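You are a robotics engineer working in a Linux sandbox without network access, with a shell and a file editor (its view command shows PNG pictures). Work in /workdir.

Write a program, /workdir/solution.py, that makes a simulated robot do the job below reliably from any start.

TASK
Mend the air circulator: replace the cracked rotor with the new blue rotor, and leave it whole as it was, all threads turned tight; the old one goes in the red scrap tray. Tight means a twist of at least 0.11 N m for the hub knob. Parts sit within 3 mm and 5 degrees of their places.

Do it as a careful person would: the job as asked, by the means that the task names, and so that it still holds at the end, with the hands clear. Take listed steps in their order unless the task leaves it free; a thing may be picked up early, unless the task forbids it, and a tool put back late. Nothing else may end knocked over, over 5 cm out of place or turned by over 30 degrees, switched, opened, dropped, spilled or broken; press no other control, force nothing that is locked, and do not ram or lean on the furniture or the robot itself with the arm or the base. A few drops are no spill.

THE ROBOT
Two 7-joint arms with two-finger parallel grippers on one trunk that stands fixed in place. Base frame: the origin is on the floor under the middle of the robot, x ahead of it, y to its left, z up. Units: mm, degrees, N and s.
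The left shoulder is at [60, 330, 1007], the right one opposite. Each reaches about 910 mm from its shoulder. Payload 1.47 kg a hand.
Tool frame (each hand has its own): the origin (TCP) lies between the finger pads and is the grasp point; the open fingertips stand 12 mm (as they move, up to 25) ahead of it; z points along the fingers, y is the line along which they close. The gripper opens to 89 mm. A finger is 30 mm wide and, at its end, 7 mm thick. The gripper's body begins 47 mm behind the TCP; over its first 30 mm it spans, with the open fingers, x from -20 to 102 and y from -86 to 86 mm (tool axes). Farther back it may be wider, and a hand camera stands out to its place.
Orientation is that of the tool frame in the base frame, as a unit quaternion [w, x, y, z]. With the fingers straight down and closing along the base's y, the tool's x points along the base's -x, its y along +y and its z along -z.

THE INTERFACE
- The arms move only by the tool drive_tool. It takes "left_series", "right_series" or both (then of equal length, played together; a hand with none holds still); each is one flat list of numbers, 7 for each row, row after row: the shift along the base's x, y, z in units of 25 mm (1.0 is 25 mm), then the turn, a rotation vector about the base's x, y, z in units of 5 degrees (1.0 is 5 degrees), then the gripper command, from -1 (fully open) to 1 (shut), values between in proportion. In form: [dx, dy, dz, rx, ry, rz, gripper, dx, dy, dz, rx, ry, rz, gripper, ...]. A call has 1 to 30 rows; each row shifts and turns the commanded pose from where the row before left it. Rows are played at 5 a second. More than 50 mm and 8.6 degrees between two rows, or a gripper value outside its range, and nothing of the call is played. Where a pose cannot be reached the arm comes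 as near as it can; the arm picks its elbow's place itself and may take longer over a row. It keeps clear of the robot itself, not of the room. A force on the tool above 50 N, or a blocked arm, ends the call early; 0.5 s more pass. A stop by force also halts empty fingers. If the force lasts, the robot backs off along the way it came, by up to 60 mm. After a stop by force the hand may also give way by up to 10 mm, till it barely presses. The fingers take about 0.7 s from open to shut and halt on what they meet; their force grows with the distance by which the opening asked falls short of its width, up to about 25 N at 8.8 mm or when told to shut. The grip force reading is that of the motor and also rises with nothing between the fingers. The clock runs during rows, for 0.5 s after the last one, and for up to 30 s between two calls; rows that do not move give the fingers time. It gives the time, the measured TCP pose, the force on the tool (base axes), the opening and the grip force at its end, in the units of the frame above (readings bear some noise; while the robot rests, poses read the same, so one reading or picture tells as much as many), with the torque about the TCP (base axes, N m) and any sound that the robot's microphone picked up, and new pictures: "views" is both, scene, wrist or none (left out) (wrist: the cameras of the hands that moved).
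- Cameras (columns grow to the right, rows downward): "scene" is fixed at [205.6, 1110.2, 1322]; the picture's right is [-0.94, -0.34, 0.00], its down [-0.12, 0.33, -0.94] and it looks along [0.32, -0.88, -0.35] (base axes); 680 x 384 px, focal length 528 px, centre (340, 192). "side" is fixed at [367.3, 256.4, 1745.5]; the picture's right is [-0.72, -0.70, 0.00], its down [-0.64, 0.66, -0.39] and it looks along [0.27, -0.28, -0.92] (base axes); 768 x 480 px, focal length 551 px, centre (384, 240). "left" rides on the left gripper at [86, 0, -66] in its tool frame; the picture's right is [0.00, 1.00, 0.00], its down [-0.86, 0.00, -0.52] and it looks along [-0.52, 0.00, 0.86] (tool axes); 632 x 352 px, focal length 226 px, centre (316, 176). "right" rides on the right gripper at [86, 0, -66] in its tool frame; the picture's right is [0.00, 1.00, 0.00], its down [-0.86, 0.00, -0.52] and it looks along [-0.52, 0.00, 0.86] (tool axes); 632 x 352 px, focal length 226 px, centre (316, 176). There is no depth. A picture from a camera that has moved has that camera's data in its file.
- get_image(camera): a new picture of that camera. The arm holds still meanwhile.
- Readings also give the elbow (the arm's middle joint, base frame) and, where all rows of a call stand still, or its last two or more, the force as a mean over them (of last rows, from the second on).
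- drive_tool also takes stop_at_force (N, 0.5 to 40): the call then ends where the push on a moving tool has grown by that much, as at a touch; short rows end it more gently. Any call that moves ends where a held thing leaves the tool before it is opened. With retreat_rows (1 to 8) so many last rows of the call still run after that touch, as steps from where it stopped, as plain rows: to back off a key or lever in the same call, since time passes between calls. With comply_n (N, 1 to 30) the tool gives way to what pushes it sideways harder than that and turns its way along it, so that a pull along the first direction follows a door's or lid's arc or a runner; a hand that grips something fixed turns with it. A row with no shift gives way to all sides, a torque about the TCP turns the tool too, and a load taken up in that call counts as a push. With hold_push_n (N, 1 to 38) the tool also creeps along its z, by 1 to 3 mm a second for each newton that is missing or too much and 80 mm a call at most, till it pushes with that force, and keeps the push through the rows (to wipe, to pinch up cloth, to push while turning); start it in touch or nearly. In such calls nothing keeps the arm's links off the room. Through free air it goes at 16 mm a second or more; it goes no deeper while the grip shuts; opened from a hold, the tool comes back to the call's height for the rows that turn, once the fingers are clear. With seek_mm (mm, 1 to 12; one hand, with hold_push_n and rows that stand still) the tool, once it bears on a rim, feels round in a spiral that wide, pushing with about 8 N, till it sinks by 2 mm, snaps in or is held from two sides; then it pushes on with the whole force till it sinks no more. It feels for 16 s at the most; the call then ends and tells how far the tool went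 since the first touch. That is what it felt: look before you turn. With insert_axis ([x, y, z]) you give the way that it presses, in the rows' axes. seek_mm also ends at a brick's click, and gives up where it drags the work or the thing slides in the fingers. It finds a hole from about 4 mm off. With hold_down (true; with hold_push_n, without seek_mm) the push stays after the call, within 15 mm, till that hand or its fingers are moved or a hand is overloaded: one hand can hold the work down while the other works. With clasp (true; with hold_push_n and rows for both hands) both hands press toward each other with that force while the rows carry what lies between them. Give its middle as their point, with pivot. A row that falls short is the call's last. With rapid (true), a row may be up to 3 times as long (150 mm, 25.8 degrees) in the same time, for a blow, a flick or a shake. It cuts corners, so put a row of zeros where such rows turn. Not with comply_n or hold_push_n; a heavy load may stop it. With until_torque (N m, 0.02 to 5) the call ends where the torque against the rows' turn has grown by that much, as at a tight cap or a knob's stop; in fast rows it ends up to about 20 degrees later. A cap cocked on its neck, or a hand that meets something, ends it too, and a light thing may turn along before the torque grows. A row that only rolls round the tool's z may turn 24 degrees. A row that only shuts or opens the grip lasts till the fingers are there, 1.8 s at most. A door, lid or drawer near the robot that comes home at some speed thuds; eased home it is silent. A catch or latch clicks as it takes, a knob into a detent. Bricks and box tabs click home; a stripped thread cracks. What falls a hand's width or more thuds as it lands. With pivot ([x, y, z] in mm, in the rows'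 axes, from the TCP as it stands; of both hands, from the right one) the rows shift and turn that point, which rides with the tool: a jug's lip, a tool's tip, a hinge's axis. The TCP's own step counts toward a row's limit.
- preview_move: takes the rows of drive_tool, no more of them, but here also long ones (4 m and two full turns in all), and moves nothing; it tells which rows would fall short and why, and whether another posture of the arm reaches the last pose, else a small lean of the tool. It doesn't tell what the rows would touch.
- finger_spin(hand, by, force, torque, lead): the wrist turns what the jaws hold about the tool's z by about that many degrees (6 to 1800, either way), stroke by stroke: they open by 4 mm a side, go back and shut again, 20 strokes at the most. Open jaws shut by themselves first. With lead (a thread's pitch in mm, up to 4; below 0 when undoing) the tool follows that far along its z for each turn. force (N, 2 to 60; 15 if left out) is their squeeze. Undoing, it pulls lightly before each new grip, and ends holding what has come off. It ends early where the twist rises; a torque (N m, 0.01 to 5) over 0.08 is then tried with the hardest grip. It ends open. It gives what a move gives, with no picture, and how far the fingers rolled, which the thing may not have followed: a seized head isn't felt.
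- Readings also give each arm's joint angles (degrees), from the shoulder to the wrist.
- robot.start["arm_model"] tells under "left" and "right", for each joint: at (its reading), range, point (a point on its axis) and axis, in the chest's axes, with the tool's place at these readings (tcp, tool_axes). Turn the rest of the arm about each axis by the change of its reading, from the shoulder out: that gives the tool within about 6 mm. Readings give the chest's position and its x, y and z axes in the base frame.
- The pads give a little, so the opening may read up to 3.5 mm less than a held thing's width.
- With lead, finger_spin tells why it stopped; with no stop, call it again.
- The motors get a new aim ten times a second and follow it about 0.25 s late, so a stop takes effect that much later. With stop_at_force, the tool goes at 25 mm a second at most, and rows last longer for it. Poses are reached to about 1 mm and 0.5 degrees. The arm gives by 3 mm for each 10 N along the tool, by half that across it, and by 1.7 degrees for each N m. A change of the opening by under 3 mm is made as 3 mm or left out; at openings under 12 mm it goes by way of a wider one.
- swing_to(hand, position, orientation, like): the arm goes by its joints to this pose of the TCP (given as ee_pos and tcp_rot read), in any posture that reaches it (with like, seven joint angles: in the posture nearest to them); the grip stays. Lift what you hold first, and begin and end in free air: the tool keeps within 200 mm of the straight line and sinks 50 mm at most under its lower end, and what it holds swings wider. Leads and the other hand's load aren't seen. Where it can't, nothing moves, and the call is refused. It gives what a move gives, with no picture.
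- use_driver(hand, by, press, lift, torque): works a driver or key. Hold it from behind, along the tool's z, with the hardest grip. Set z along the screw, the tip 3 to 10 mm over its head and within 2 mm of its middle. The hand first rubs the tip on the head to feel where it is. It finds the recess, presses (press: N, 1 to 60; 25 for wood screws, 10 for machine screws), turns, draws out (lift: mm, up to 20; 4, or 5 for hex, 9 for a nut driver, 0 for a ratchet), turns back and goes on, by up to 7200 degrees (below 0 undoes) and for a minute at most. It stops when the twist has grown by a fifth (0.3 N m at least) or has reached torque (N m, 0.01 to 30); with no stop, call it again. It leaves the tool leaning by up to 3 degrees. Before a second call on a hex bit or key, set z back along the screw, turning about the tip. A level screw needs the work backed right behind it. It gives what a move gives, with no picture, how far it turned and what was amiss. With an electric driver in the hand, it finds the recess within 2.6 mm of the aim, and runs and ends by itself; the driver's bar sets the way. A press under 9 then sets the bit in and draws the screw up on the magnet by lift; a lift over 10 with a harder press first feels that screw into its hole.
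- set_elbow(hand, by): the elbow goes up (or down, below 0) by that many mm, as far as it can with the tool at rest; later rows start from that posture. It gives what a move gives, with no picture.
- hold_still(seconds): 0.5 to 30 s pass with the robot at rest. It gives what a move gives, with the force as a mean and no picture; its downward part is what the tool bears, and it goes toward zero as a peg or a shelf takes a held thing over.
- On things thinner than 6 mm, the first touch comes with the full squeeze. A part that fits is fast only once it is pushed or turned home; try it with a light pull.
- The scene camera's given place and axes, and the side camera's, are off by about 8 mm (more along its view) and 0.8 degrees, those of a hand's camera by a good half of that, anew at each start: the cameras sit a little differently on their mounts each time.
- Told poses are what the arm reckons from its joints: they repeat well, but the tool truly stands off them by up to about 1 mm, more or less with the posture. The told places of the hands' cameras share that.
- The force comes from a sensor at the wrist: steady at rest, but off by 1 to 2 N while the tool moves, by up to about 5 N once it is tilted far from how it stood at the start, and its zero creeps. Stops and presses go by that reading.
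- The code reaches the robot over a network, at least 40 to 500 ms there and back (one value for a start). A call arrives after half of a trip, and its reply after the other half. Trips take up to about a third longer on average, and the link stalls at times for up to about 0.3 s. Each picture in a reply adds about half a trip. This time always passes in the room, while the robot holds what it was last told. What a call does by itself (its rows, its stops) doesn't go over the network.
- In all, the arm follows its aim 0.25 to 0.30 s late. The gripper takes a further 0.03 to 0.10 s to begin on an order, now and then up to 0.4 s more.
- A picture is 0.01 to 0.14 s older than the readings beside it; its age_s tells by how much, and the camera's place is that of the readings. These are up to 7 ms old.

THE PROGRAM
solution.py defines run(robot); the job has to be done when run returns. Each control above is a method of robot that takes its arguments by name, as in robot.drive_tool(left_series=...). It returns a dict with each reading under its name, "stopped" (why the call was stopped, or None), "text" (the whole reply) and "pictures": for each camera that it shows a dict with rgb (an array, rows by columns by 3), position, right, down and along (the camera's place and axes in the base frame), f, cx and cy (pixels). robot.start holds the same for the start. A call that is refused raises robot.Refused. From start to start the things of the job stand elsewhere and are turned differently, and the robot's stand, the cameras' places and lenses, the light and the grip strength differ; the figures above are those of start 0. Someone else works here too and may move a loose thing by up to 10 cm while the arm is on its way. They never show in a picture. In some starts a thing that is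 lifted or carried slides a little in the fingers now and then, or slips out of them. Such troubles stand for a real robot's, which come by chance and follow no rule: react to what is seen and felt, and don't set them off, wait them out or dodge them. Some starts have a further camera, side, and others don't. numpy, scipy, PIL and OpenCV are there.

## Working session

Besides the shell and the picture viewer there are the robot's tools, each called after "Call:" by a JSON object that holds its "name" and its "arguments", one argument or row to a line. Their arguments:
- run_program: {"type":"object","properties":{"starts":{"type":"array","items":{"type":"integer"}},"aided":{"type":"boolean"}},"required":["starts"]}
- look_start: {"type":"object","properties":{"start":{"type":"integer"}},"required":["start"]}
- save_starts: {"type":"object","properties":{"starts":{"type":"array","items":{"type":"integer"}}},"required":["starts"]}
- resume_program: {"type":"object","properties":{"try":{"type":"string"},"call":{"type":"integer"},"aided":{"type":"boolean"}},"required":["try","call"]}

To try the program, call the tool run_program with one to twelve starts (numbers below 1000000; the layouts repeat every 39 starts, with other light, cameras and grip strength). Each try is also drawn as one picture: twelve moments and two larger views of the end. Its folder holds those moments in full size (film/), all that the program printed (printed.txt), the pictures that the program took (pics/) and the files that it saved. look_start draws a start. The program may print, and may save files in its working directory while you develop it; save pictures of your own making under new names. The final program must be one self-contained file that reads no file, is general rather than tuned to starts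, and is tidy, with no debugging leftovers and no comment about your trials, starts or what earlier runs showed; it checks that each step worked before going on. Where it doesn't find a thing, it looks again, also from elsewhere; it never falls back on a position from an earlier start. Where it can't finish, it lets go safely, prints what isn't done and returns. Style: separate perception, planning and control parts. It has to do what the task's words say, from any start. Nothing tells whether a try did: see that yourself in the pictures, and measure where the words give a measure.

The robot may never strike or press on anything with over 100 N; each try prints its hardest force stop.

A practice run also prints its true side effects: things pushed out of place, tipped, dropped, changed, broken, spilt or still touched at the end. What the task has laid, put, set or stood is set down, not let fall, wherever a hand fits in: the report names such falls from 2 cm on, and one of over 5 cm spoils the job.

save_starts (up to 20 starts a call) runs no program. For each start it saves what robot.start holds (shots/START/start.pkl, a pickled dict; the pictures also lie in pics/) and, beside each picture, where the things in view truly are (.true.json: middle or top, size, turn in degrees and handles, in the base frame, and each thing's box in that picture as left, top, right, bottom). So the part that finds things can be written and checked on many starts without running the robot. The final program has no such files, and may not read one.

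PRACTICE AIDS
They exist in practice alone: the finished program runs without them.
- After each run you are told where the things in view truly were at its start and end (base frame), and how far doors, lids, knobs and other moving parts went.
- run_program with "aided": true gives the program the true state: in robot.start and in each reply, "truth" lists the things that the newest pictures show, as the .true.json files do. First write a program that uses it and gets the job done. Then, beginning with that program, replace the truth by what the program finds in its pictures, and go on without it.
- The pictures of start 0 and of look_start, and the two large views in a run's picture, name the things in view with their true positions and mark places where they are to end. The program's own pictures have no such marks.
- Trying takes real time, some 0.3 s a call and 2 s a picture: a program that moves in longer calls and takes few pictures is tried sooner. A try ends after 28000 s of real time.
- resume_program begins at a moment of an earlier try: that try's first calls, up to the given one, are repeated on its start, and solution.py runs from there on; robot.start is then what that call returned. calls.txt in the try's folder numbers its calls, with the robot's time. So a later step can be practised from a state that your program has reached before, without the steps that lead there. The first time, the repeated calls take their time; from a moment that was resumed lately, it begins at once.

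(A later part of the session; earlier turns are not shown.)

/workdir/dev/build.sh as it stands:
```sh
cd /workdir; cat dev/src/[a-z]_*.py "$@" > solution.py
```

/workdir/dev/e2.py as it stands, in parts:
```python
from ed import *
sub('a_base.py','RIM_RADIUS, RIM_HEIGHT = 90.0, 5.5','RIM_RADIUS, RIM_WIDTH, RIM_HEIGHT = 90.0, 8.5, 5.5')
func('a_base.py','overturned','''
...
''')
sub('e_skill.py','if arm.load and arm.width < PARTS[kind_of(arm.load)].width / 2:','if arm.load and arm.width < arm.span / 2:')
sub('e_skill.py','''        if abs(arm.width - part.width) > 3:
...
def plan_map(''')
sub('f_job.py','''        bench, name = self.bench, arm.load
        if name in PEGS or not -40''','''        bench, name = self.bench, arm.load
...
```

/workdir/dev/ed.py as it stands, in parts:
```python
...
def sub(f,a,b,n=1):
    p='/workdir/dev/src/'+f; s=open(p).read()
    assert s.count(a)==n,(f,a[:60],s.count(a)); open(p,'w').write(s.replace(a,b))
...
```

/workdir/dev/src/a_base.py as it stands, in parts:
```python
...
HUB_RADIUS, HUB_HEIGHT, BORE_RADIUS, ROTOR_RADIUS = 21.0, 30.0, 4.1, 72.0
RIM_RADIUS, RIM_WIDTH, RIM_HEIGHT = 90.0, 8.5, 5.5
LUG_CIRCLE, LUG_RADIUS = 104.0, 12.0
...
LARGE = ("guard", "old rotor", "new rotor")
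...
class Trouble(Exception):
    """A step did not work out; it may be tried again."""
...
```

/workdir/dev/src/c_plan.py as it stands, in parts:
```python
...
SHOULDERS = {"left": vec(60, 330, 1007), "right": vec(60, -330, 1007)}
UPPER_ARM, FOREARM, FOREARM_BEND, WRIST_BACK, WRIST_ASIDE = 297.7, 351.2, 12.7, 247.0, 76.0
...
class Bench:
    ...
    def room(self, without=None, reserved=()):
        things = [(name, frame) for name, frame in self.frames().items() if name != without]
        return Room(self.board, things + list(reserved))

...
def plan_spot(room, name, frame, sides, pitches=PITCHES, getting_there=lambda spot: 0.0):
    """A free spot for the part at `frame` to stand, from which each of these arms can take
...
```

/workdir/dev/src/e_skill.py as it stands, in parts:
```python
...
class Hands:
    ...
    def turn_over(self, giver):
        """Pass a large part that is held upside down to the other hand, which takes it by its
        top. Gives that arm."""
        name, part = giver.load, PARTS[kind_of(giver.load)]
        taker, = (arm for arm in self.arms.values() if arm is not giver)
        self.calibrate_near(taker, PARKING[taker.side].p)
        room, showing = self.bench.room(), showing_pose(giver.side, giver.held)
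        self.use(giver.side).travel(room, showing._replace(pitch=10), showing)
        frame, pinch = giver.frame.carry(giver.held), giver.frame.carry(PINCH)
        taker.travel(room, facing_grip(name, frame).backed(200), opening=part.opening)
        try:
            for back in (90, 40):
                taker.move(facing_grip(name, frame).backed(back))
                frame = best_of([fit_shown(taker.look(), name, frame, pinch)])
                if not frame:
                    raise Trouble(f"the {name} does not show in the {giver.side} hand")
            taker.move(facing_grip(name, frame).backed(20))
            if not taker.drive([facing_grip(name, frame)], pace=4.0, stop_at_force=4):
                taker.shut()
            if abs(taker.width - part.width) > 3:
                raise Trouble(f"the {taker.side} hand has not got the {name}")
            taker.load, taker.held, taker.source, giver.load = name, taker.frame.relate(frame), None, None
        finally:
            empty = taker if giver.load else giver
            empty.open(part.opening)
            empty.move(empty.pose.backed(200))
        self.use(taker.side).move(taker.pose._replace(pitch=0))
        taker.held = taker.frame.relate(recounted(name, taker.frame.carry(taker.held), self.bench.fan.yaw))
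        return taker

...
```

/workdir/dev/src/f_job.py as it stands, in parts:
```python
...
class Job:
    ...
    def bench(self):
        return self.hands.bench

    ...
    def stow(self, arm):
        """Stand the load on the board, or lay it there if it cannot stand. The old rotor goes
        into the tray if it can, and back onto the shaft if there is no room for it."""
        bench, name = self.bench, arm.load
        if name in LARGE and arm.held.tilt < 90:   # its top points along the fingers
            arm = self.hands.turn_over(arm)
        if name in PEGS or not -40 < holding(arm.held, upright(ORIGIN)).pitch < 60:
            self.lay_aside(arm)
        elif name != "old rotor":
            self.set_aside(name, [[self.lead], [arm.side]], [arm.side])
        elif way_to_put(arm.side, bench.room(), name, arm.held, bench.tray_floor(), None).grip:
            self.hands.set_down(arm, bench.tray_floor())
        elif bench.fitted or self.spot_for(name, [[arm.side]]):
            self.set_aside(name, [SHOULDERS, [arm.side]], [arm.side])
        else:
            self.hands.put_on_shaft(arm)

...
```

```bash
cd /workdir/dev; export OMP_NUM_THREADS=1 OPENBLAS_NUM_THREADS=1; cut -c1-200 ../runs/039_start210/log.txt | sed -n 38,80p | grep -v "fit guard" ; grep "fit guard" ../runs/039_start210/log.txt | tail -4; sed -n 1,250p src/c_plan.py
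```

```text
 326.7 l drive<move<travel<park  [381.2, 480.0, 1110.0] [-0.0, 25.0] F [0.0, 0.0, 0.0] w 88.7 
 332.9 r drive<move<travel<turn_over  [374.1, -11.9, 1047.4] [90.0, 90.0] F [0.0, 1.0, -4.0] w 8.4 
 339.2 l drive<move<travel<turn_over  [458.7, 269.2, 1046.4] [-90.0, 91.0] F [0.0, 1.0, 0.0] w 62.1 
 341.0 l drive<move<turn_over<stow  [458.7, 159.7, 1047.6] [-90.0, 90.0] F [0.0, 1.0, 0.0] w 62.1 
 341.0 LOOK 11 turn_over<stow<rescue
 343.4 l drive<move<turn_over<stow  [436.4, 125.1, 1045.2] [-78.0, 91.0] F [1.0, 0.0, 0.0] w 62.1 
 343.4 LOOK 12 turn_over<stow<rescue
 345.7 l drive<move<turn_over<stow  [440.3, 105.8, 1046.5] [-78.0, 91.0] F [0.0, 1.0, 0.0] w 62.1 
 347.3 l drive<turn_over<stow<rescue {'stop_at_force': 4} [444.6, 86.5, 1046.7] [-78.0, 91.0] F [0.0, 1.0, 0.0] w 62.1 
 349.1 l drive<shut<turn_over<stow  [444.6, 86.7, 1046.9] [-77.0, 91.0] F [1.0, 0.0, 0.0] w 46.1 
 350.5 r drive<open<turn_over<stow  [374.6, -11.8, 1048.3] [90.0, 90.0] F [0.0, 1.0, -3.0] w 61.5 
 352.7 r drive<move<turn_over<stow  [374.2, -211.8, 1047.2] [90.0, 90.0] F [0.0, 1.0, -3.0] w 61.5 
 358.6 r drive<move<travel<park  [380.2, -449.8, 1109.1] [0.0, 25.0] F [-0.0, 0.0, -1.0] w 61.5 
 362.0 l drive<move<turn_over<stow  [444.6, 86.5, 1046.3] [-77.0, 0.0] F [1.0, 0.0, 0.0] w 46.1 
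 362.0 !!!!! there is no room for the guard
 362.0 !!!!! there is no room for the guard
 362.0 !!!!! there is no room for the guard
 362.0 !!!!! there is no room for the guard
 395.6 l drive<move<travel<park  [379.7, 480.4, 1110.5] [-0.0, 25.0] F [1.0, 0.0, -1.0] w 46.1 
 343.4    fit guard fit_shown<turn_over 0.32/117 moved [0.1, -0.2, 0.0] 0.9 err [-3.2, -10.3, -26.6] yaw -18.9 tilt 101.9/91
 343.4    fit guard fit_shown<turn_over 0.56/194 moved [-0.0, 0.0, -0.0] 0.0 err [-4.9, -1.9, -22.9] yaw -20.2 tilt 91.0/91
 343.4    fit guard fit_shown<turn_over 0.53/184 moved [-0.0, 0.1, -0.0] 0.1 err [-4.9, -1.8, -22.9] yaw -20.2 tilt 91.0/91
 343.4    fit guard fit_shown<turn_over 0.54/188 moved [-0.0, 0.0, -0.0] 0.1 err [-4.9, -1.8, -22.9] yaw -20.2 tilt 91.0/91


# ======================================================================================
# Planning: reach
# ======================================================================================

SHOULDERS = {"left": vec(60, 330, 1007), "right": vec(60, -330, 1007)}
UPPER_ARM, FOREARM, FOREARM_BEND, WRIST_BACK, WRIST_ASIDE = 297.7, 351.2, 12.7, 247.0, 76.0
Posture = namedtuple("Posture", "stretch bend roll")


def posture(side, pose):
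    """With the elbow up: the span from shoulder to wrist, and the wrist's bend and roll."""
    x, y, z = pose.axes.T
    to_hub = pose.p - WRIST_BACK * z - SHOULDERS[side]
    forearm = to_hub / norm(to_hub)
    for _ in range(5):
        aside = forearm - (forearm @ z) * z
        aside /= norm(aside) + 1e-9
        span = to_hub - WRIST_ASIDE * aside
        stretch = norm(span)
        along = span / stretch
        over = UP - along[2] * along
        cosine = (FOREARM ** 2 + stretch ** 2 - UPPER_ARM ** 2) / (2 * FOREARM * stretch)
        dip = np.arccos(np.clip(cosine, -1, 1)) + np.radians(FOREARM_BEND)
        forearm = np.cos(dip) * along - np.sin(dip) * over / (norm(over) + 1e-9)
    bend = np.degrees(np.arccos(np.clip(forearm @ z, -1, 1)))
    if aside[:2] @ to_hub[:2] < 0 and bend < 90:
        bend = -bend
    return Posture(stretch, bend, angle_of([aside @ x, -aside @ y]))


def stresses(side, pose):
    """How near a pose is to each of the arm's limits: 0 where it is far, 1 at the limit."""
    stretch, bend, roll = posture(side, pose)
    ends = np.array([pose.p, pose.p - WRIST_BACK * pose.axes[:, 2]])
    to_other = norm((ends - SHOULDERS[side] * [1, -1, 1])[:, :2]).min()
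    return np.maximum(vec((stretch - 590) / 54, (300 - stretch) / 110, (45 - bend) / 30,
                          (bend - 115) / 35, (abs(roll) - 125) / 45, (300 - to_other) / 55), 0)


def strain(side, pose):
    """0 for an easy pose, growing toward the arm's limits, infinite beyond them."""
    shares = stresses(side, pose)
    return np.inf if shares.max() > 1 else float(shares @ shares)


def outward(side, point):
    return angle_of(point - SHOULDERS[side])


def nearest_side(sides, point):
    return min(sides, key=lambda side: norm(point - SHOULDERS[side]))


def unwound(side, pose):
    """The same pose, with its heading counted the way the wrist can turn to it."""
    ahead = outward(side, pose.p - WRIST_BACK * pose.axes[:, 2])
    return pose._replace(heading=wrap(pose.heading, ahead - posture(side, pose).roll))


# ======================================================================================
# Planning: where things are, and room for the hand
# ======================================================================================

def shell(centre, profile, spacing=5.0):
    """Points on a round thing, from the (radius, height) pairs of its outline."""
    return np.vstack([ring(centre + z * UP, r, max(6, int(2 * np.pi * r / spacing)))
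                      for r, z in profile])


def box_shell(half, heights, spacing=8.0):
    edge = np.arange(-half, half, spacing)
    side = np.array([(x, -half, z) for x in edge for z in heights])
    return np.vstack([side @ turned(90 * k).T for k in range(4)])


def lug_shells(heights):
    return [shell(lug, [(LUG_RADIUS, z) for z in heights] + [(6, heights[-1])], 3.0)
            for lug in LUGS]


SHELLS = {
    "motor": np.vstack([box_shell(62, [12], 4.0), shell(ORIGIN, [(4, SHAFT_TOP)]),
                        shell(ORIGIN, [(52, 25), (52, 45), (40, 60), (58, 76), (75, 81), (80, 91)], 8.0),
                        shell(ORIGIN, [(RIM_RADIUS, 101), (RIM_RADIUS, GUARD_SEAT)])]
                       + lug_shells([96, GUARD_SEAT])),
    "guard": np.vstack([shell(ORIGIN, [(RIM_RADIUS, RIM_HEIGHT), (84, 14), (82, 22), (80, 29),
                                       (70, 33), (55, 37), (40, 41), (BOSS_RADIUS, GUARD_HEIGHT),
                                       (10, GUARD_HEIGHT)])] + lug_shells([RIM_HEIGHT])),
    "rotor": shell(ORIGIN, [(ROTOR_RADIUS, 4), (ROTOR_RADIUS, 18), (55, 18), (38, 18),
                            (HUB_RADIUS, HUB_HEIGHT), (8, HUB_HEIGHT)], 7.0),
    "knob": shell(ORIGIN, [(KNOB_RADIUS, 0), (KNOB_RADIUS, 11), (KNOB_RADIUS, KNOB_HEIGHT),
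                           (5, KNOB_HEIGHT)]),
    "peg": shell(ORIGIN, [(SHANK_RADIUS, -PEG_SHANK), (PEG_RADIUS, 0), (PEG_RADIUS, 9),
                          (PEG_RADIUS, PEG_HEAD)], 4.0),
    "socket": shell(ORIGIN, [(SOCKET_RADIUS, 7), (SOCKET_RADIUS, SOCKET_HEIGHT)], 3.0),
    "tray": box_shell(TRAY_HALF, [16, TRAY_HEIGHT]),
}

# Where the parts sit on the circulator. The first lug is the one along its x.
SEATS = {"rotor": upright(ROTOR_SEAT * UP), "knob": upright(KNOB_SEAT * UP),
         "guard": upright(GUARD_SEAT * UP)}
LUG_SEATS = {peg: upright(lug + PEG_SEAT * UP, angle_of(lug)) for peg, lug in zip(PEGS, LUGS)}


def leaflet_gap(points):
    """How far points in the board's frame are in front of the leaflet that leans behind it."""
    return (BOARD_HALF[0] + 25 - points[..., 0]) * 0.9 + points[..., 2] * 0.42


class Bench:
    """Where everything is: parts fitted to the circulator, and things on the board."""

    def __init__(self, board, fan):
        self.board, self.fan = board, fan
        self.fitted = {"old rotor": SEATS["rotor"], "knob": SEATS["knob"], "guard": SEATS["guard"],
                       **LUG_SEATS}
        self.loose = {}
        self.slack = set()    # fitted parts that are not fast yet
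        self.astray = set()   # things that may not be where they should be
        self.awry = set()     # parts that have fallen, and are yet to be put down properly

    def frames(self):
        return {"motor": self.fan, **self.loose,
                **{name: self.fan.carry(seat) for name, seat in self.fitted.items()}}

    def on_board(self, frame):
        """The frame stood upright on the board."""
        return upright(vec(*frame.p[:2], self.board.p[2]), frame.yaw)

    def level(self, height):
        """Bring the board and all that stands on it to this height."""
        self.board = self.board._replace(p=vec(*self.board.p[:2], height))
        self.fan = self.on_board(self.fan)
        self.loose = {name: self.on_board(frame) for name, frame in self.loose.items()}

    def put_sockets(self, row):
        for name, step in (("right socket", -1), ("middle socket", 0), ("left socket", 1)):
            self.loose[name] = self.on_board(row.carry(upright(vec(0, SOCKET_SPACING * step, 0))))

    def remove(self, name):
        self.fitted.pop(name, None)
        self.loose.pop(name, None)
        self.slack.discard(name)
        self.awry.discard(name)

    def settle(self, name, frame):
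        """Note where a part was found to lie. It is awry, unless it is still fitted, or is a
        peg in a socket or flat on the board."""
        if name in self.fitted and frame.tilt < 10 and norm(frame.p - self.frames()[name].p) < 4:
            return
        self.remove(name)
        sockets = [seat for seat in self.empty(self.sockets()) if norm(seat.p - frame.p) < 6]
        flat = lying(name, self.on_board(frame).p, foot_heading(frame))
        if name in PEGS and sockets:
            self.loose[name] = sockets[0]
        elif name in PEGS and 70 < frame.tilt < 125 and norm(frame.p - flat.p) < 4:
            self.loose[name] = flat
        else:
            self.loose[name] = frame
            self.awry.add(name)

    def room(self, without=None, reserved=()):
        things = [(name, frame) for name, frame in self.frames().items() if name != without]
        return Room(self.board, things + list(reserved))

    def empty(self, seats, but=None):
        """Those of these seats that have no peg in them, but maybe the one named."""
        pegs = [frame.p for name, frame in self.frames().items() if name in PEGS and name != but]
        return [seat for seat in seats if all(norm(seat.p - peg) > 8 for peg in pegs)]

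    def vacant(self, name, points):
        """At which of these points the core of this thing can be, as the others are."""
        vacant = leaflet_gap(self.board.local(points)) > -20
        for other, frame in self.frames().items():
            kind = kind_of(other)
            if other != name and kind in PARTS:
                vacant &= norm(points - frame.point(core_of(other))) > PARTS[kind].width / 2 + 3
            if other != name and kind != "rotor":
                vacant &= cKDTree(SHELLS[kind]).query(frame.local(points))[0] > (11 if name == "knob" else 7)
        return vacant

    def in_tray(self, name):
        return name in self.loose and abs(self.tray_floor().local(self.loose[name].point(core_of(name)))).max() < 25

    def lugs(self):
        return [self.fan.carry(seat) for seat in LUG_SEATS.values()]

    def tray_floor(self):
        return self.loose["tray"].carry(upright(TRAY_FLOOR * UP))

    def sockets(self):
        return [upright(frame.p + SOCKET_HEIGHT * UP) for name, frame in self.loose.items()
                if kind_of(name) == "socket"]


class Room:
    """What the hand has to keep clear of: things, the board, and the leaflet behind it."""

    def __init__(self, board, things):
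        self.board = board
        self.points = np.vstack([frame.point(SHELLS[kind_of(name)]) for name, frame in things])
        self.top = self.points[:, 2].max()

    def gap(self, pose, opening):
        """The least gap round the hand beyond what it wants; below 0 it does not fit."""
        low, high, wanted = hand_boxes(opening)
        axes = pose.axes
        corners = pose.p + box_corners(low, high) @ axes.T
        corners = self.board.local(corners)
        gap = (np.minimum(corners[..., 2], leaflet_gap(corners)).min(axis=1) - wanted).min()
        local = (self.points - pose.p) @ axes
        local = local[((local > low.min(0) - 30) & (local < high.max(0) + 30)).all(axis=1)]
        if len(local):
            outside = np.maximum(np.maximum(low[:, None] - local, local - high[:, None]), 0)
            gap = min(gap, (norm(outside).min(axis=1) - wanted).min())
        return min(gap, 25.0)

    def gap_round(self, foot, radius, height=np.inf):
        """The least gap round an upright cylinder."""
        offset = self.points - foot
        aside = np.maximum(norm(offset[:, :2]) - radius, 0)
        over = np.maximum(np.maximum(-offset[:, 2], offset[:, 2] - height), 0)
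        return np.hypot(aside, over).min()

    def heights_at(self, foot, radius):
        """How high over `foot` the things are that come this near to the plumb line there."""
        offset = self.points - foot
        return offset[norm(offset[:, :2]) < radius, 2]

    def cruising_height(self, depth=0.0):
        """How high the TCP passes over everything with a load that hangs this deep."""
        return self.top + 18 + max(depth, 32.0)


# ======================================================================================
# Planning: grips, and the ways to and from them
# ======================================================================================

class Way(namedtuple("Way", "cost grip free aside high")):
    """The poses that lead out from a grip: straight up till free, aside, and on high."""

    def shifted(self, by):
        return Way(self.cost, *(pose.shifted(by) for pose in self[1:]))


NO_WAY = Way(np.inf, None, None, None, None)
PITCHES = (0, 8, 14, 20)
PEG_PITCHES = np.array([0, -10, 10, -17, 15, 20, -24, -30, -36, -42])
```

```bash
cd /workdir/dev; sed -n 250,640p src/c_plan.py
```

```text
PEG_PITCHES = np.array([0, -10, 10, -17, 15, 20, -24, -30, -36, -42])
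LYING_PITCH = 60.0
MEETING = vec(460, 0, 1050)   # where one hand passes a part to the other


def cheapest(ways):
    return min(ways, key=lambda way: way.cost, default=NO_WAY)


def bounds(name, frame):
    """The foot, radius and height of an upright cylinder round a part."""
    points = frame.point(SHELLS[kind_of(name)])
    middle = frame.point(PARTS[kind_of(name)].height / 2 * UP)
    low = min(points[:, 2].min(), frame.p[2])
    return vec(*middle[:2], low), norm((points - middle)[:, :2]).max(), points[:, 2].max() - low


def exits(room, grip, foot, radius, height):
    """The shifts by which a freed part may go on: up and backward along the hand, or out
    from under what hangs over it."""
    back = -np.sign(grip.pitch or -1) * bearing(grip.heading)
    shifts = [far * back + up * UP for far, up in ((0, 30), (25, 45), (45, 35), (65, 25))]
    if room.heights_at(foot, radius + 12).max(initial=0) > height + 15:
        tall = room.points[room.points[:, 2] > foot[2] + height + 15].mean(axis=0)
        away = bearing(angle_of(foot - tall))
        shifts += [far * way + 3 * UP for far in (35, 60, 90) for way in (away, back)]
    return shifts


def way_out(side, room, name, frame, grip, rise, limit=np.inf):
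    """The best way out for a hand that holds, at `grip`, a part that is at `frame`."""
    grip, opening = unwound(side, grip), PARTS[kind_of(name)].opening
    effort = strain(side, grip)
    if effort >= limit:
        return NO_WAY
    free = grip.raised(rise)
    snug = min(room.gap(grip.toward(free, share), opening) for share in np.linspace(0, 1, 2 + int(rise / 30)))
    if snug < 0:
        return NO_WAY
    foot, radius, height = bounds(name, frame)
    best = NO_WAY._replace(cost=limit)
    for shift in exits(room, grip, foot, radius, height):
        aside = free.shifted(shift)
        high = aside.at_height(max(room.cruising_height(grip.p[2] - foot[2]), aside.p[2]))
        cost = max(effort, strain(side, aside), strain(side, high)) + norm(shift[:2]) / 100
        cost += max(0, 1 - snug / 2) ** 2
        if cost >= best.cost:
            continue
        path = [free.toward(aside, share) for share in (0.5, 1)]
        path += [aside.toward(high, share) for share in np.linspace(0, 1, 7)[1:-1]]
        gap = min(min(room.gap(pose, opening),
                      room.gap_round(foot + pose.p - grip.p, radius, height) - 5) for pose in path)
        cost += max(0, 1 - gap / 8) ** 2
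        if gap >= 0 and cost < best.cost:
            best = Way(cost, grip, free, aside, high)
    return best if best.grip else NO_WAY


def best_way(side, room, name, places, rise):
    """The best way among (frame of the part, grip) pairs; an easy wrist counts a little."""
    best = NO_WAY
    for frame, grip in sorted(places, key=lambda place: abs(posture(side, place[1]).roll)):
        extra = abs(posture(side, grip).roll) / 900
        way = way_out(side, room, name, frame, grip, rise, best.cost - extra)
        best = cheapest([best, way._replace(cost=way.cost + extra)])
    return best


def least_rise(name, frame):
    """How far the fingers go up from a grip till they are over the part."""
    part = PARTS[kind_of(name)]
    return 26.0 if frame.tilt > 10 else part.height - part.tips + 7


def rise_from(room, name, frame):
    """How far a part must go straight up till it is free of what is beside it."""
    foot, radius, height = bounds(name, frame)
    heights = room.heights_at(foot, radius + 5)
    return max(least_rise(name, frame), heights[heights < height + 15].max(initial=0) + 7)


def grip_on(name, frame, heading, pitch):
    """The pose that holds a part that stands upright. Leaning fingers take it nearer to
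    their low corner, and so much higher that this corner stays clear."""
    part, pose = PARTS[kind_of(name)], Pose(frame.p, heading, pitch)
    lean = np.sin(np.radians(pitch))
    up, ahead = (6.2, 7.0) if name in PEGS else (12.0, 18.0)
    tips = (part.tips + up * abs(lean)) * UP + ahead * lean * bearing(heading)
    return pose.shifted(tips).backed(fingertip(part.width))


def headings_at(room, name, frame):
    """The headings that suit a grip on a part, or on a peg in its seat."""
    if name == "guard":   # the camera between two lugs, so that it sees both
        return frame.yaw + vec(60, 180, 300)
    if name in PEGS and frame.p[2] > room.board.p[2] + ROTOR_SEAT:   # along the lug
        return frame.yaw + vec(0, -6, 6, 180, 174, 186)
    return np.arange(0.0, 360, 15)


def way_to_grip(side, room, name, frame, pitch):
    """The best way to grip an upright part with this pitch."""
    places = [(frame, grip_on(name, frame, heading, pitch))
              for heading in headings_at(room, name, frame)]
    return best_way(side, room, name, places, rise_from(room, name, frame))


def holding(held, frame):
    """The pose in which a part that sits in the hand at `held` stands upright at `frame`."""
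    axis = held.axes[:, 2]
    pose = Pose(ORIGIN, 0.0, angle_of([-axis[2], axis[0]]))
    pose = pose._replace(heading=frame.yaw - pose.frame.carry(held).yaw)
    return pose._replace(p=frame.p - pose.axes @ held.p)


def way_to_put(side, room, name, held, frame, period):
    """The best way to put a held part at `frame`, turned by any multiple of `period`;
    without a period, by any angle."""
    if period:
        yaws = frame.yaw + np.arange(0, 360, period)
    else:
        yaws = headings_at(room, name, frame) - holding(held, upright(frame.p)).heading
    places = [(upright(frame.p, yaw), holding(held, upright(frame.p, yaw))) for yaw in yaws]
    return best_way(side, room, name, places, rise_from(room, name, frame))


# ======================================================================================
# Planning: who carries a part, and where it waits
# ======================================================================================

Carry = namedtuple("Carry", "cost side pitch")
Route = namedtuple("Route", "cost peg grips seat direct")   # a peg's next move toward its lug
DETOUR = 2.6   # from this cost on, a part is better put down and taken anew on its way


def pitches_for(name):
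    """The pitches with which a part can be fitted: the knob is spun about the tool's axis."""
    return (0,) if name == "knob" else PITCHES


def all_pitches(name):
    """The pitches with which a part can be taken up to be set down again."""
    return PITCHES + ((-12, -20, 28) if name in LARGE else (-12, -24, 32, 45, 58))


def plan_carry(room, name, source, target, sides, pitches=PITCHES):
    """The arm and pitch with which a part goes best from one place to another."""
    best = Carry(np.inf, None, None)
    for side, pitch in itertools.product(sides, pitches):
        cost = (pitch / 25) ** 2
        for frame in (target, source):
            if cost < best.cost:
                cost += way_to_grip(side, room, name, frame, pitch).cost
        if cost < best.cost:
            best = Carry(cost, side, pitch)
    return best


def free_spots(room, name, near, yaws):
    """Frames on the board with room for a part, each with a cost: the nearer and the
    roomier, the lower."""
    discs, footing = [(ORIGIN, PARTS[kind_of(name)].radius)], (50.0, 50.0)
    roomy = 100 if name == "knob" else 45
    if name == "guard":
        discs = [(ORIGIN, RIM_RADIUS)] + [(lug, LUG_RADIUS) for lug in LUGS]
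        footing = (RIM_RADIUS + 4, 65.0)
    half = np.subtract(BOARD_HALF, footing)
    spots = room.board.point(list(itertools.product(np.linspace(-half[0], half[0], 11),
                                                    np.linspace(-half[1], half[1], 49), [0])))
    plan, found = cKDTree(room.points[:, :2]), []
    for yaw in yaws:
        gaps = np.min([plan.query((spots + turned(yaw) @ middle)[:, :2])[0] - radius
                       for middle, radius in discs], axis=0)
        costs = norm(spots - near) / 400 + np.maximum(1 - gaps / roomy, 0) ** 2 + abs(yaw - yaws[0]) / 200
        found += [(cost, upright(spot, yaw)) for cost, spot in zip(costs[gaps > 10], spots[gaps > 10])]
    return sorted(found, key=lambda pair: pair[0])


def plan_spot(room, name, frame, sides, pitches=PITCHES, getting_there=lambda spot: 0.0):
    """A free spot for the part at `frame` to stand, from which each of these arms can take
    it again; or None. `getting_there` tells what it costs to bring the part to a spot."""
    def effort(side, spot):
        raised = upright(spot.p + 80 * UP)
        return min(pitch / 30 + strain(side, grip_on(name, raised, outward(side, spot.p), pitch))
                   for pitch in pitches)

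    yaws = frame.yaw + (vec(0, -30, 30, 60) if name == "guard" else vec(0))
    spots = [(cost + sum(effort(side, spot) for side in sides), spot)
             for cost, spot in free_spots(room, name, frame.p, yaws)[:600]]
    best, least = None, np.inf
    for cost, spot in sorted(spots, key=lambda pair: pair[0])[:60]:
        for side in sides:
            if cost + 0.2 < least:
                cost += plan_carry(room, name, spot, spot, [side], pitches).cost / 2
        if cost + 0.2 < least:
            cost += getting_there(spot)
        if cost + 0.2 < least:
            best, least = spot, cost
    return best


def peg_costs(side, room, peg, frame):
    """What it costs to hold an upright peg at `frame`, for each of the pitches."""
    return np.array([way_to_grip(side, room, peg, frame, pitch).cost + abs(pitch) / 120
                     for pitch in PEG_PITCHES])


def match_pegs(sources, targets):
    """Share the targets out among the sources, both given by their peg costs. Gives the
    index pairs that can do without a detour, the hardest first."""
    if not targets:
        return []
    costs = (np.array(sources)[:, None] + np.array(targets)).min(axis=2)
    pairs = zip(*linear_sum_assignment(np.minimum(costs, DETOUR)))
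    return sorted((pair for pair in pairs if costs[pair] < DETOUR), key=lambda pair: -costs[pair])


# ======================================================================================
# Planning: parts that lie on their sides, or awry
# ======================================================================================

def lying_grip(name, frame, heading, pitch):
    """The pose that holds a lying part, with the fingers just off the board."""
    part, pose = PARTS[kind_of(name)], Pose(frame.point(9.3 * UP), heading, pitch)
    tips = (2.2 + 15 * abs(np.sin(np.radians(pitch))) - part.radius) * UP
    return pose.shifted(tips).backed(fingertip(part.width))


def raising_grip(name, frame):
    """The grip on a lying part from behind, with which the hand can stand it up."""
    return lying_grip(name, frame, foot_heading(frame), LYING_PITCH)


def way_to_raise(side, room, name, frame):
    return way_out(side, room, name, frame, raising_grip(name, frame), least_rise(name, frame))


def tilted_grips(name, frame, pitches):
    """The poses that hold a tilted part as if it stood upright, each with a cost."""
    base, headings = tipped(frame.p, foot_heading(frame), frame.tilt), (0, 180)
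    if frame.tilt < 7:
        base, headings = upright(frame.p), range(0, 360, 15)
    grips = [(pitch, Pose.nearest(base.carry(grip_on(name, upright(ORIGIN), heading, pitch).frame)))
             for pitch in pitches for heading in headings]
    return [((pitch / 25) ** 2 + abs(grip.pitch) / 60, grip) for pitch, grip in grips]


def underside_grips(name, frame):
    """The poses that hold a large part that is upside down, each with a cost: the guard by
    its rim between the lugs, a rotor by the end of its hub where the blades leave room."""
    if name == "guard":
        width = RIM_WIDTH
        tips = [Pose((RIM_RADIUS - width / 2) * bearing(angle) - 12 * UP, angle + turn, pitch)
                for angle in range(0, 360, 10) if 25 < angle % 120 < 95
                for turn in (90, -90) for pitch in (0, 15)]
    else:
        width = PARTS["rotor"].width
        tips = [Pose(-6.5 * UP, heading, 0) for heading in range(-22, 338, 90)]
    holds = (overturned(frame, 0).carry(tip.backed(fingertip(width)).frame) for tip in tips)
    return [(10 * abs(hold.axes[2, 1]), Pose.nearest(hold)) for hold in holds if abs(hold.axes[2, 1]) < 0.18]


def rescue_grips(name, frame):
    """The poses that hold a part however it lies, each with a cost. A small part that is
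    upside down is held so that the hand can lay it on its side."""
    if name in LARGE and frame.tilt > 90:
        return underside_grips(name, frame)
    if name in LARGE or frame.tilt < 55:
        return tilted_grips(name, frame, all_pitches(name))
    if frame.tilt > 130:
        return tilted_grips(name, overturned(frame, PARTS[kind_of(name)].height), [LYING_PITCH - 90])
    return [(0.0, raising_grip(name, frame))] + [
        (1.5 + abs(pitch) / 60, lying_grip(name, frame, foot_heading(frame) + turn, pitch))
        for turn in (0, 180) for pitch in (0, 15, -15, 30, -30, 45)]


def showing_pose(side, held):
    """The pose in which a hand shows the other one the top of a part that it holds upside down."""
    axis = held.axes[:, 2]
    pose = Pose(ORIGIN, 90.0 if side == "right" else -90.0, 90 - angle_of([axis[2], axis[0]]))
    return pose._replace(p=MEETING - pose.axes @ held.p)


def facing_grip(name, frame):
    """The grip on the top of a part that the other hand shows."""
    base = tipped(frame.p, foot_heading(frame), frame.tilt)
    return Pose.nearest(base.carry(grip_on(name, upright(ORIGIN), 0, 0).frame))


def way_to_rescue(side, room, name, frame):
    """The best way to grip a part however it lies; if need be, a little higher than usual."""
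    best, rise = NO_WAY, rise_from(room, name, frame)
    for higher, (cost, grip) in itertools.product((0, 3, 6), rescue_grips(name, frame)):
        cost += higher / 2
        way = way_out(side, room, name, frame, grip.raised(higher), rise, best.cost - cost)
        best = cheapest([best, way._replace(cost=way.cost + cost)])
    return best


def plan_bed(room, name, held, near, side):
    """A free spot where this arm can lay a held part and raise it again; or None."""
    best, least = None, 5.0
    for cost, spot in free_spots(room, name, near, [0])[:400:3]:
        for turn in (-110, -80, -50, 50, 80, 110) if cost < least - 0.3 else ():
            bed = lying(name, spot.p, outward(side, spot.p) + turn)
            way = way_to_raise(side, room, name, bed)
            total = cost + way.cost
            if total < least:
                total += strain(side, way.high._replace(pitch=10)) + way_to_lay(side, room, name, held, bed).cost
            if total < least:
                best, least = bed, total
    return best


def way_to_lay(side, room, name, held, bed):
    """The way to lay a held part on its bed, as flat as the hand can tip it."""
    stand = holding(held, upright(ORIGIN)).pitch
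    if abs(stand) > 44:   # it lies across the fingers already
        poses = [Pose(ORIGIN, foot_heading(bed) + 90 + 90 * np.sign(stand), stand - 90 * np.sign(stand))]
    else:
        poses = [Pose(ORIGIN, foot_heading(bed), min(stand + 90, LYING_PITCH))]
    places = []
    for pose in poses:
        frame = pose.frame.carry(held)
        fingers = pose.frame.point([(x, 0, fingertip(PARTS[kind_of(name)].width)) for x in (-15, 15)])
        low = min(frame.point(SHELLS[kind_of(name)])[:, 2].min(), fingers[:, 2].min() - 2)
        shift = vec(*(bed.p - frame.p)[:2], room.board.p[2] - low)
        places.append((frame._replace(p=frame.p + shift), pose.shifted(shift)))
    return best_way(side, room, name, places, least_rise(name, bed))


# ======================================================================================
# Planning: travel, and where to look from
# ======================================================================================

def way_across(side, start, end, steady):
    """The poses between two high ones. The hand turns on the way or at one of the ends, as
    is easiest. If need be it passes nearer to the shoulder or, unless it has to keep its
    load `steady`, comes upright meanwhile."""
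    def leanings(pose):
        pitches = () if steady or -1 < pose.pitch <= 40 else (10, 35) if pose.pitch > 0 else (10,)
        others = [unwound(side, pose._replace(pitch=pitch)) for pitch in pitches]
        return others + [pose] if pose.pitch > 40 else [pose] + others

    def vias(a, b):
        middle = a.toward(b, 0.5)
        inward = [middle.shifted(-by * bearing(outward(side, middle.p))) for by in (70, 140)]
        return [middle, b._replace(p=a.p), a._replace(p=b.p)] + inward

    def worst(path):
        path = [start, *path, end]
        return max(least, *(stresses(side, a.toward(b, share)).max()
                            for a, b in zip(path, path[1:]) for share in (0.2, 0.4, 0.6, 0.8, 1)))

    end = unwound(side, end)
    least = max(0.8, stresses(side, start).max(), stresses(side, end).max())
    return min(([a, via, b] for a in leanings(start) for b in leanings(end) for via in vias(a, b)), key=worst)


PARKING = {"left": Pose(vec(380, 480, 1110), 0, 25), "right": Pose(vec(380, -450, 1110), 0, 25)}
ROUND_ABOUT = ((0, 28), (75, 10), (145, 5), (-75, 10), (-145, 5))   # turns and pitches


def view_pose(side, room, target, distance, turn, pitch):
    """A pose whose camera sees `target` from about this far, above the fingers in the
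    picture. `turn` is the heading, counted from the way out from the shoulder."""
    ahead = outward(side, target)
    best, least = None, np.inf
    for back, nearer, less in itertools.product((0, 30, 60, 100), (0, 35, 70, 105, -40, -80),
                                                (1, 0.85, 0.7)):
        cost = back / 100 + abs(nearer) / 120 + (1 - less) * 2
        if cost >= least:
            continue
        pose = Pose(target, ahead + turn * less, pitch)
        sight = Pose(target, pose.heading, pitch - CAMERA_LEAN + 6).axes[:, 2]
        pose = pose.shifted(-(distance + back) * sight - pose.axes @ CAMERA_AT
                            - nearer * bearing(ahead))
        cost += strain(side, pose)
        above = pose.at_height(max(pose.p[2], room.cruising_height()))
        if cost < least and strain(side, above) < np.inf and all(
                room.gap(pose.toward(above, share), OPEN) > 15 for share in (0, 0.33, 0.67)):
            best, least = unwound(side, pose), cost
    return best


def poses_round(side, room, target, distance):
    """Poses that see `target` from all round; none, if there are too few of them."""
    poses = list(filter(None, (view_pose(side, room, target, distance, *way) for way in ROUND_ABOUT)))
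    return poses if len(poses) >= GOOD_VIEWS else []
```

```bash
cd /workdir/dev; export OMP_NUM_THREADS=1 OPENBLAS_NUM_THREADS=1; python - <<'E'
from ed import *
sub('f_job.py','''        if name in LARGE and arm.held.tilt < 90:   # its top points along the fingers
            arm = self.hands.turn_over(arm)
''','''        if name in LARGE and arm.held.tilt < 90:   # its top points along the fingers
            if name != "old rotor" and not plan_spot(bench.room(), name, bench.fan, [OTHER[arm.side]]):
                raise Trouble(f"there is no room to turn the {name} over")
            arm = self.hands.turn_over(arm)
''')
sub('c_plan.py','''UPPER_ARM, FOREARM,''','''OTHER = {"left": "right", "right": "left"}
UPPER_ARM, FOREARM,''')
sub('c_plan.py','''(ends - SHOULDERS[side] * [1, -1, 1])''','''(ends - SHOULDERS[OTHER[side]])''')
sub('e_skill.py','''        taker, = (arm for arm in self.arms.values() if arm is not giver)
''','''        taker = self.arms[OTHER[giver.side]]
''')
sub('a_base.py','RIM_HEIGHT = 90.0, 8.5, 5.5','RIM_HEIGHT = 90.0, 8.0, 5.5')
E
grep -n "shut<grasp" ../runs/039_start210/log.txt ../runs/038_start210/log.txt | cut -c1-200; grep -n "lift<" ../runs/039_start210/log.txt | cut -c1-200
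python mkres.py 033_start204 0 4 5; sh build.sh dev/dbg.py dev/res.py;  grep -n "INJECT\|!!!!!\|=====\|fallen\|truth" ../runs/033_start204/log.txt | head -14;  grep -n "INJECT\|!!!!!\|=====\|fallen\|truth" ../runs/032_start71/log.txt | head -14
```

```text
../runs/039_start210/log.txt:22: 288.7 r drive<shut<grasp<pick_up  [618.6, -506.7, 800.7] [-23.0, 0.0] F [-0.0, -1.0, 2.0] w 9.3 
../runs/038_start210/log.txt:22: 289.6 r drive<shut<grasp<pick_up  [605.7, -501.6, 801.1] [-13.0, 1.0] F [-0.0, -1.0, 1.0] w 6.7 
23: 290.6 r drive<lift<pick_up<rescue {'stop_at_force': 16} [618.5, -506.6, 824.9] [-24.0, 0.0] F [-0.0, -0.0, -2.0] w 8.4 
old rotor call 133
1:   0.0 ===== find the things
35:  54.7 ===== take out the pegs
95: 158.3 ===== take off the guard
116: 184.4 ===== unscrew the knob
140: 403.6 ===== take off the old rotor
165: 451.6 INJECT old rotor 3
169: 456.6 !!!!! the left hand lost what it held
182: 477.8    fallen old rotor 0.73/653 at [643.2, 24.6, 762.3] tilt 168
183: 477.8    fallen old rotor 0.43/387 at [643.5, 26.0, 769.2] tilt 12
184: 477.8    truth [([644.0, 24.0, 761.0], 168)]
196: 506.7    fallen old rotor 0.72/645 at [643.2, 24.6, 762.1] tilt 168
197: 506.7    fallen old rotor 0.42/378 at [643.5, 25.9, 769.1] tilt 12
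198: 506.7    truth [([644.0, 24.0, 761.0], 168)]
210: 540.8    fallen old rotor 0.73/649 at [643.3, 24.6, 762.2] tilt 168
1:   0.0 ===== find the things
34:  57.7 ===== take out the pegs
44:  81.5 INJECT peg 9
48:  88.1 !!!!! the right hand lost what it held
61: 111.6    fallen second peg 0.35/53 at [610.6, -188.8, 846.7] tilt 84
62: 111.6    fallen second peg 0.31/40 at [631.9, -183.9, 808.1] tilt 32
63: 111.6    truth [([763.0, -153.0, 858.0], 0), ([818.0, -209.0, 752.0], 90), ([599.0, -228.0, 858.0], 0)]
88: 176.0    fallen second peg 0.28/54 at [647.0, -172.0, 901.0] tilt 47
89: 176.0    fallen second peg 0.25/50 at [659.3, -177.6, 897.7] tilt 46
90: 176.0    truth [([763.0, -153.0, 858.0], 0), ([818.0, -209.0, 752.0], 90), ([599.0, -228.0, 858.0], 0)]
102: 207.8    fallen second peg 0.32/43 at [631.7, -170.5, 829.3] tilt 14
103: 207.8    fallen second peg 0.32/43 at [630.0, -169.0, 833.2] tilt 9
104: 207.8    truth [([763.0, -153.0, 858.0], 0), ([818.0, -209.0, 752.0], 90), ([599.0, -228.0, 858.0], 0)]
116: 239.9    fallen second peg 0.75/90 at [817.4, -209.7, 751.0] tilt 86
```

Call:
{"name": "resume_program", "arguments": {
  "try": "033_start204",
  "call": 133,
  "aided": true
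}}

```text
start 204: the program ran to its end; ended at 564 s after 41 calls; force stops 0; side effects: none; picture: runs/040_start204/film.png
truly, at the start (base frame, mm): circulator motor middle [581.0, -177.0, 807.0], turned -107.0 degrees; new blue rotor middle [509.0, 76.0, 757.0], turned -88.0 degrees; wire guard middle [581.0, -177.0, 878.0], turned -107.0 degrees; hub knob middle [568.0, -173.0, 873.0], turned -107.0 degrees; guard peg middle [667.0, -204.0, 858.0], turned -107.0 degrees; guard peg middle [545.0, -71.0, 858.0], turned -107.0 degrees; guard peg middle [492.0, -244.0, 858.0], turned -107.0 degrees; cracked rotor middle [568.0, -173.0, 847.0], turned -107.0 degrees; scrap top [709.0, 240.0, 746.0], turned -91.0 degrees; blue job board middle [634.0, -94.0, 743.0], turned -91.0 degrees
truly, at the end (base frame, mm): circulator motor middle [580.0, -177.0, 807.0], turned -107.0 degrees; new blue rotor middle [509.0, 76.0, 757.0], turned -88.0 degrees; wire guard middle [714.0, -373.0, 770.0], turned -107.0 degrees; hub knob middle [636.0, -14.0, 753.0], turned -93.0 degrees; guard peg middle [495.0, -342.0, 760.0], turned -96.0 degrees; guard peg middle [496.0, -241.0, 760.0], turned 51.0 degrees; guard peg middle [496.0, -291.0, 760.0], turned 142.0 degrees; cracked rotor middle [728.0, -63.0, 757.0], turned -115.0 degrees; scrap top [709.0, 240.0, 746.0], turned -91.0 degrees
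```

```bash
cd /workdir/dev; export OMP_NUM_THREADS=1 OPENBLAS_NUM_THREADS=1; sh build.sh dev/dbg.py dev/inj.py; timeout 570 python mock.py 'range(39)' x > mock.out 2>&1; tail -45 mock.out | cut -c1-200
```

```text
7 sec:r-42/0.0 >S0.6 fir:r-42/0.0 >S0.4 thi:r-17/0.3 >BED0.8 gua:r0/0.0 >[71,76]0.0 kno:r0/0.0 >[115,-79]0.1 old:l0/0.0 >[73,334]0.2 new:r0/0.4 >F0.0 kno:r0/0.1 >F0.0 gua:r0/0.0 >F0.0 thi:r60/0.6 >F0.
13 thi:r-42/0.1 >S0.4 sec:r-42/0.1 >S0.3 fir:r0/0.2 >BED0.6 gua:r8/0.1 >[,70,-365]0.4 kno:r0/0.0 >[46,-63]0.1 old:r0/0.0 >[-69,,0]0.0 new:r8/0.0 >F0.1 kno:r0/0.1 >F0.0 gua:r8/0.4 >F0.1 fir:r60/0.4 >F0
15 sec:r-42/0.1 >S1.1 thi:r-42/0.1 >S0.5 fir:r10/0.0 >BED0.3 gua:r14/0.1 >[,41,-366]0.6 kno:r0/0.0 >[-115,-380]0.1 old:r0/0.0 >[-115,,0]0.0 new:r8/0.3 >F0.0 kno:r0/0.1 >F0.0 gua:r14/0.6 >F0.1 fir:r60/
18 thi:r-42/0.0 >S0.1 fir:r-17/0.0 >S0.1 sec:r-30/0.3 >BED0.4 gua:r0/0.0 >[-28,-350]0.1 kno:r0/0.0 >[115,-206]0.0 old:l0/0.0 >[69,335]0.1 new:r0/0.0 >F0.0 kno:r0/0.0 >F0.0 gua:r0/0.1 >F0.0 fir:r-17/0.
24 thi:r-17/0.2 >S0.2 sec:r0/0.1 >S0.2 fir:r-10/0.1 >BED0.4 gua:r0/0.0 >[,14,-335]0.0 kno:r0/0.0 >[-115,,48]0.0 old:l8/0.1 >[72,335]0.0 new:r14/0.2 >F0.1 kno:r0/0.0 >F0.0 gua:r0/0.0 >F0.0 sec:r0/0.2 >
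36 thi:r-42/0.1 >S0.6 sec:r-30/0.1 >S0.3 fir:r0/0.1 >BED0.6 gua:r8/0.0 >[,70,-365]0.4 kno:r0/0.0 >[-115,-380]0.2 old:r0/0.0 >[-23,16]0.0 new:r8/0.0 >F0.0 kno:r0/0.2 >F0.0 gua:r8/0.4 >F0.0 fir:r60/0.4 
```

```bash
cd /workdir/dev; tail -25 mock.py; wc -l mock.out; cut -c190-600 mock.out
```

```text
    def grasp(self,arm,name,way):
        ST['name']=name
        if way.grip: log.append(f'{name.split()[0][:3]}:{arm.side[0]}{way.grip.pitch:.0f}/{way.cost:.1f}')
        return _g(self,arm,name,way)
    Hands.grasp=grasp
    def arrive(self,arm,way):
        if way.grip: log.append('>'+{'stand_in_socket':'S','lay_down':'BED','line_up':'F'}.get(sys._getframe(1).f_code.co_name,str(J.bench.board.local(way.grip.p)[:2].round().astype(int)).replace('[ ','[').replace('  ',' ').replace(' ',','))+f'{way.cost:.1f}')
        return _a(self,arm,way)
    Hands.arrive=arrive
    def search(self,name): self.bench.astray.remove(name); self.bench.awry.discard(name)
    Hands.search=search
    def survey(self): self.bench=B or bench(s); return 'right'
    Hands.survey=survey
    J=Job(FR); return J,log
_g,_a=Hands.grasp,Hands.arrive
def go(s,B=None,hook=None):
    t=time.time(); J,log=setup(s,B); G['print']=lambda *a:log.append('!!'+a[0]); G['TRIES']=2; ok=True
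    for title,step in J.steps():
        if hook: hook(J,title)
        if not J.attempt(title,step): ok=False; break
    return ok,f'{s} '+' '.join(log)+f' {time.time()-t:.0f}s'
if __name__=='__main__':
    from multiprocessing import Pool
    for ok,t in Pool(2).imap(go,eval(sys.argv[1])):
        if len(sys.argv)<3 or not ok or '!' in t or 'BED' in t: builtins.print(t)
6 mock.out
60/0.6 >F0.0 thi:r-10/0.0 >F0.3 fir:r-42/0.4 >F0.0 sec:r-42/0.6 >F0.0 19s
r60/0.4 >F0.1 fir:r0/0.1 >F0.2 sec:r-42/0.3 >F0.1 thi:r-42/0.4 >F0.1 old:l0/0.0 >[71,334]0.1 23s
.1 fir:r60/0.3 >F0.1 fir:r10/0.1 >F0.0 thi:r-42/0.5 >F0.1 sec:r-42/1.1 >F0.1 old:l14/0.1 >[69,335]0.1 29s
fir:r-17/0.1 >F0.0 sec:r60/0.2 >F0.3 thi:r-42/0.1 >F0.0 16s
ec:r0/0.2 >F0.1 fir:r60/0.2 >S0.0 fir:r0/0.2 >F0.1 thi:r-17/0.2 >F0.2 18s
ir:r60/0.4 >F0.1 fir:r0/0.1 >F0.1 sec:r-30/0.3 >F0.1 thi:r-42/0.6 >F0.1 old:l8/0.0 >[69,335]0.0 20s
```

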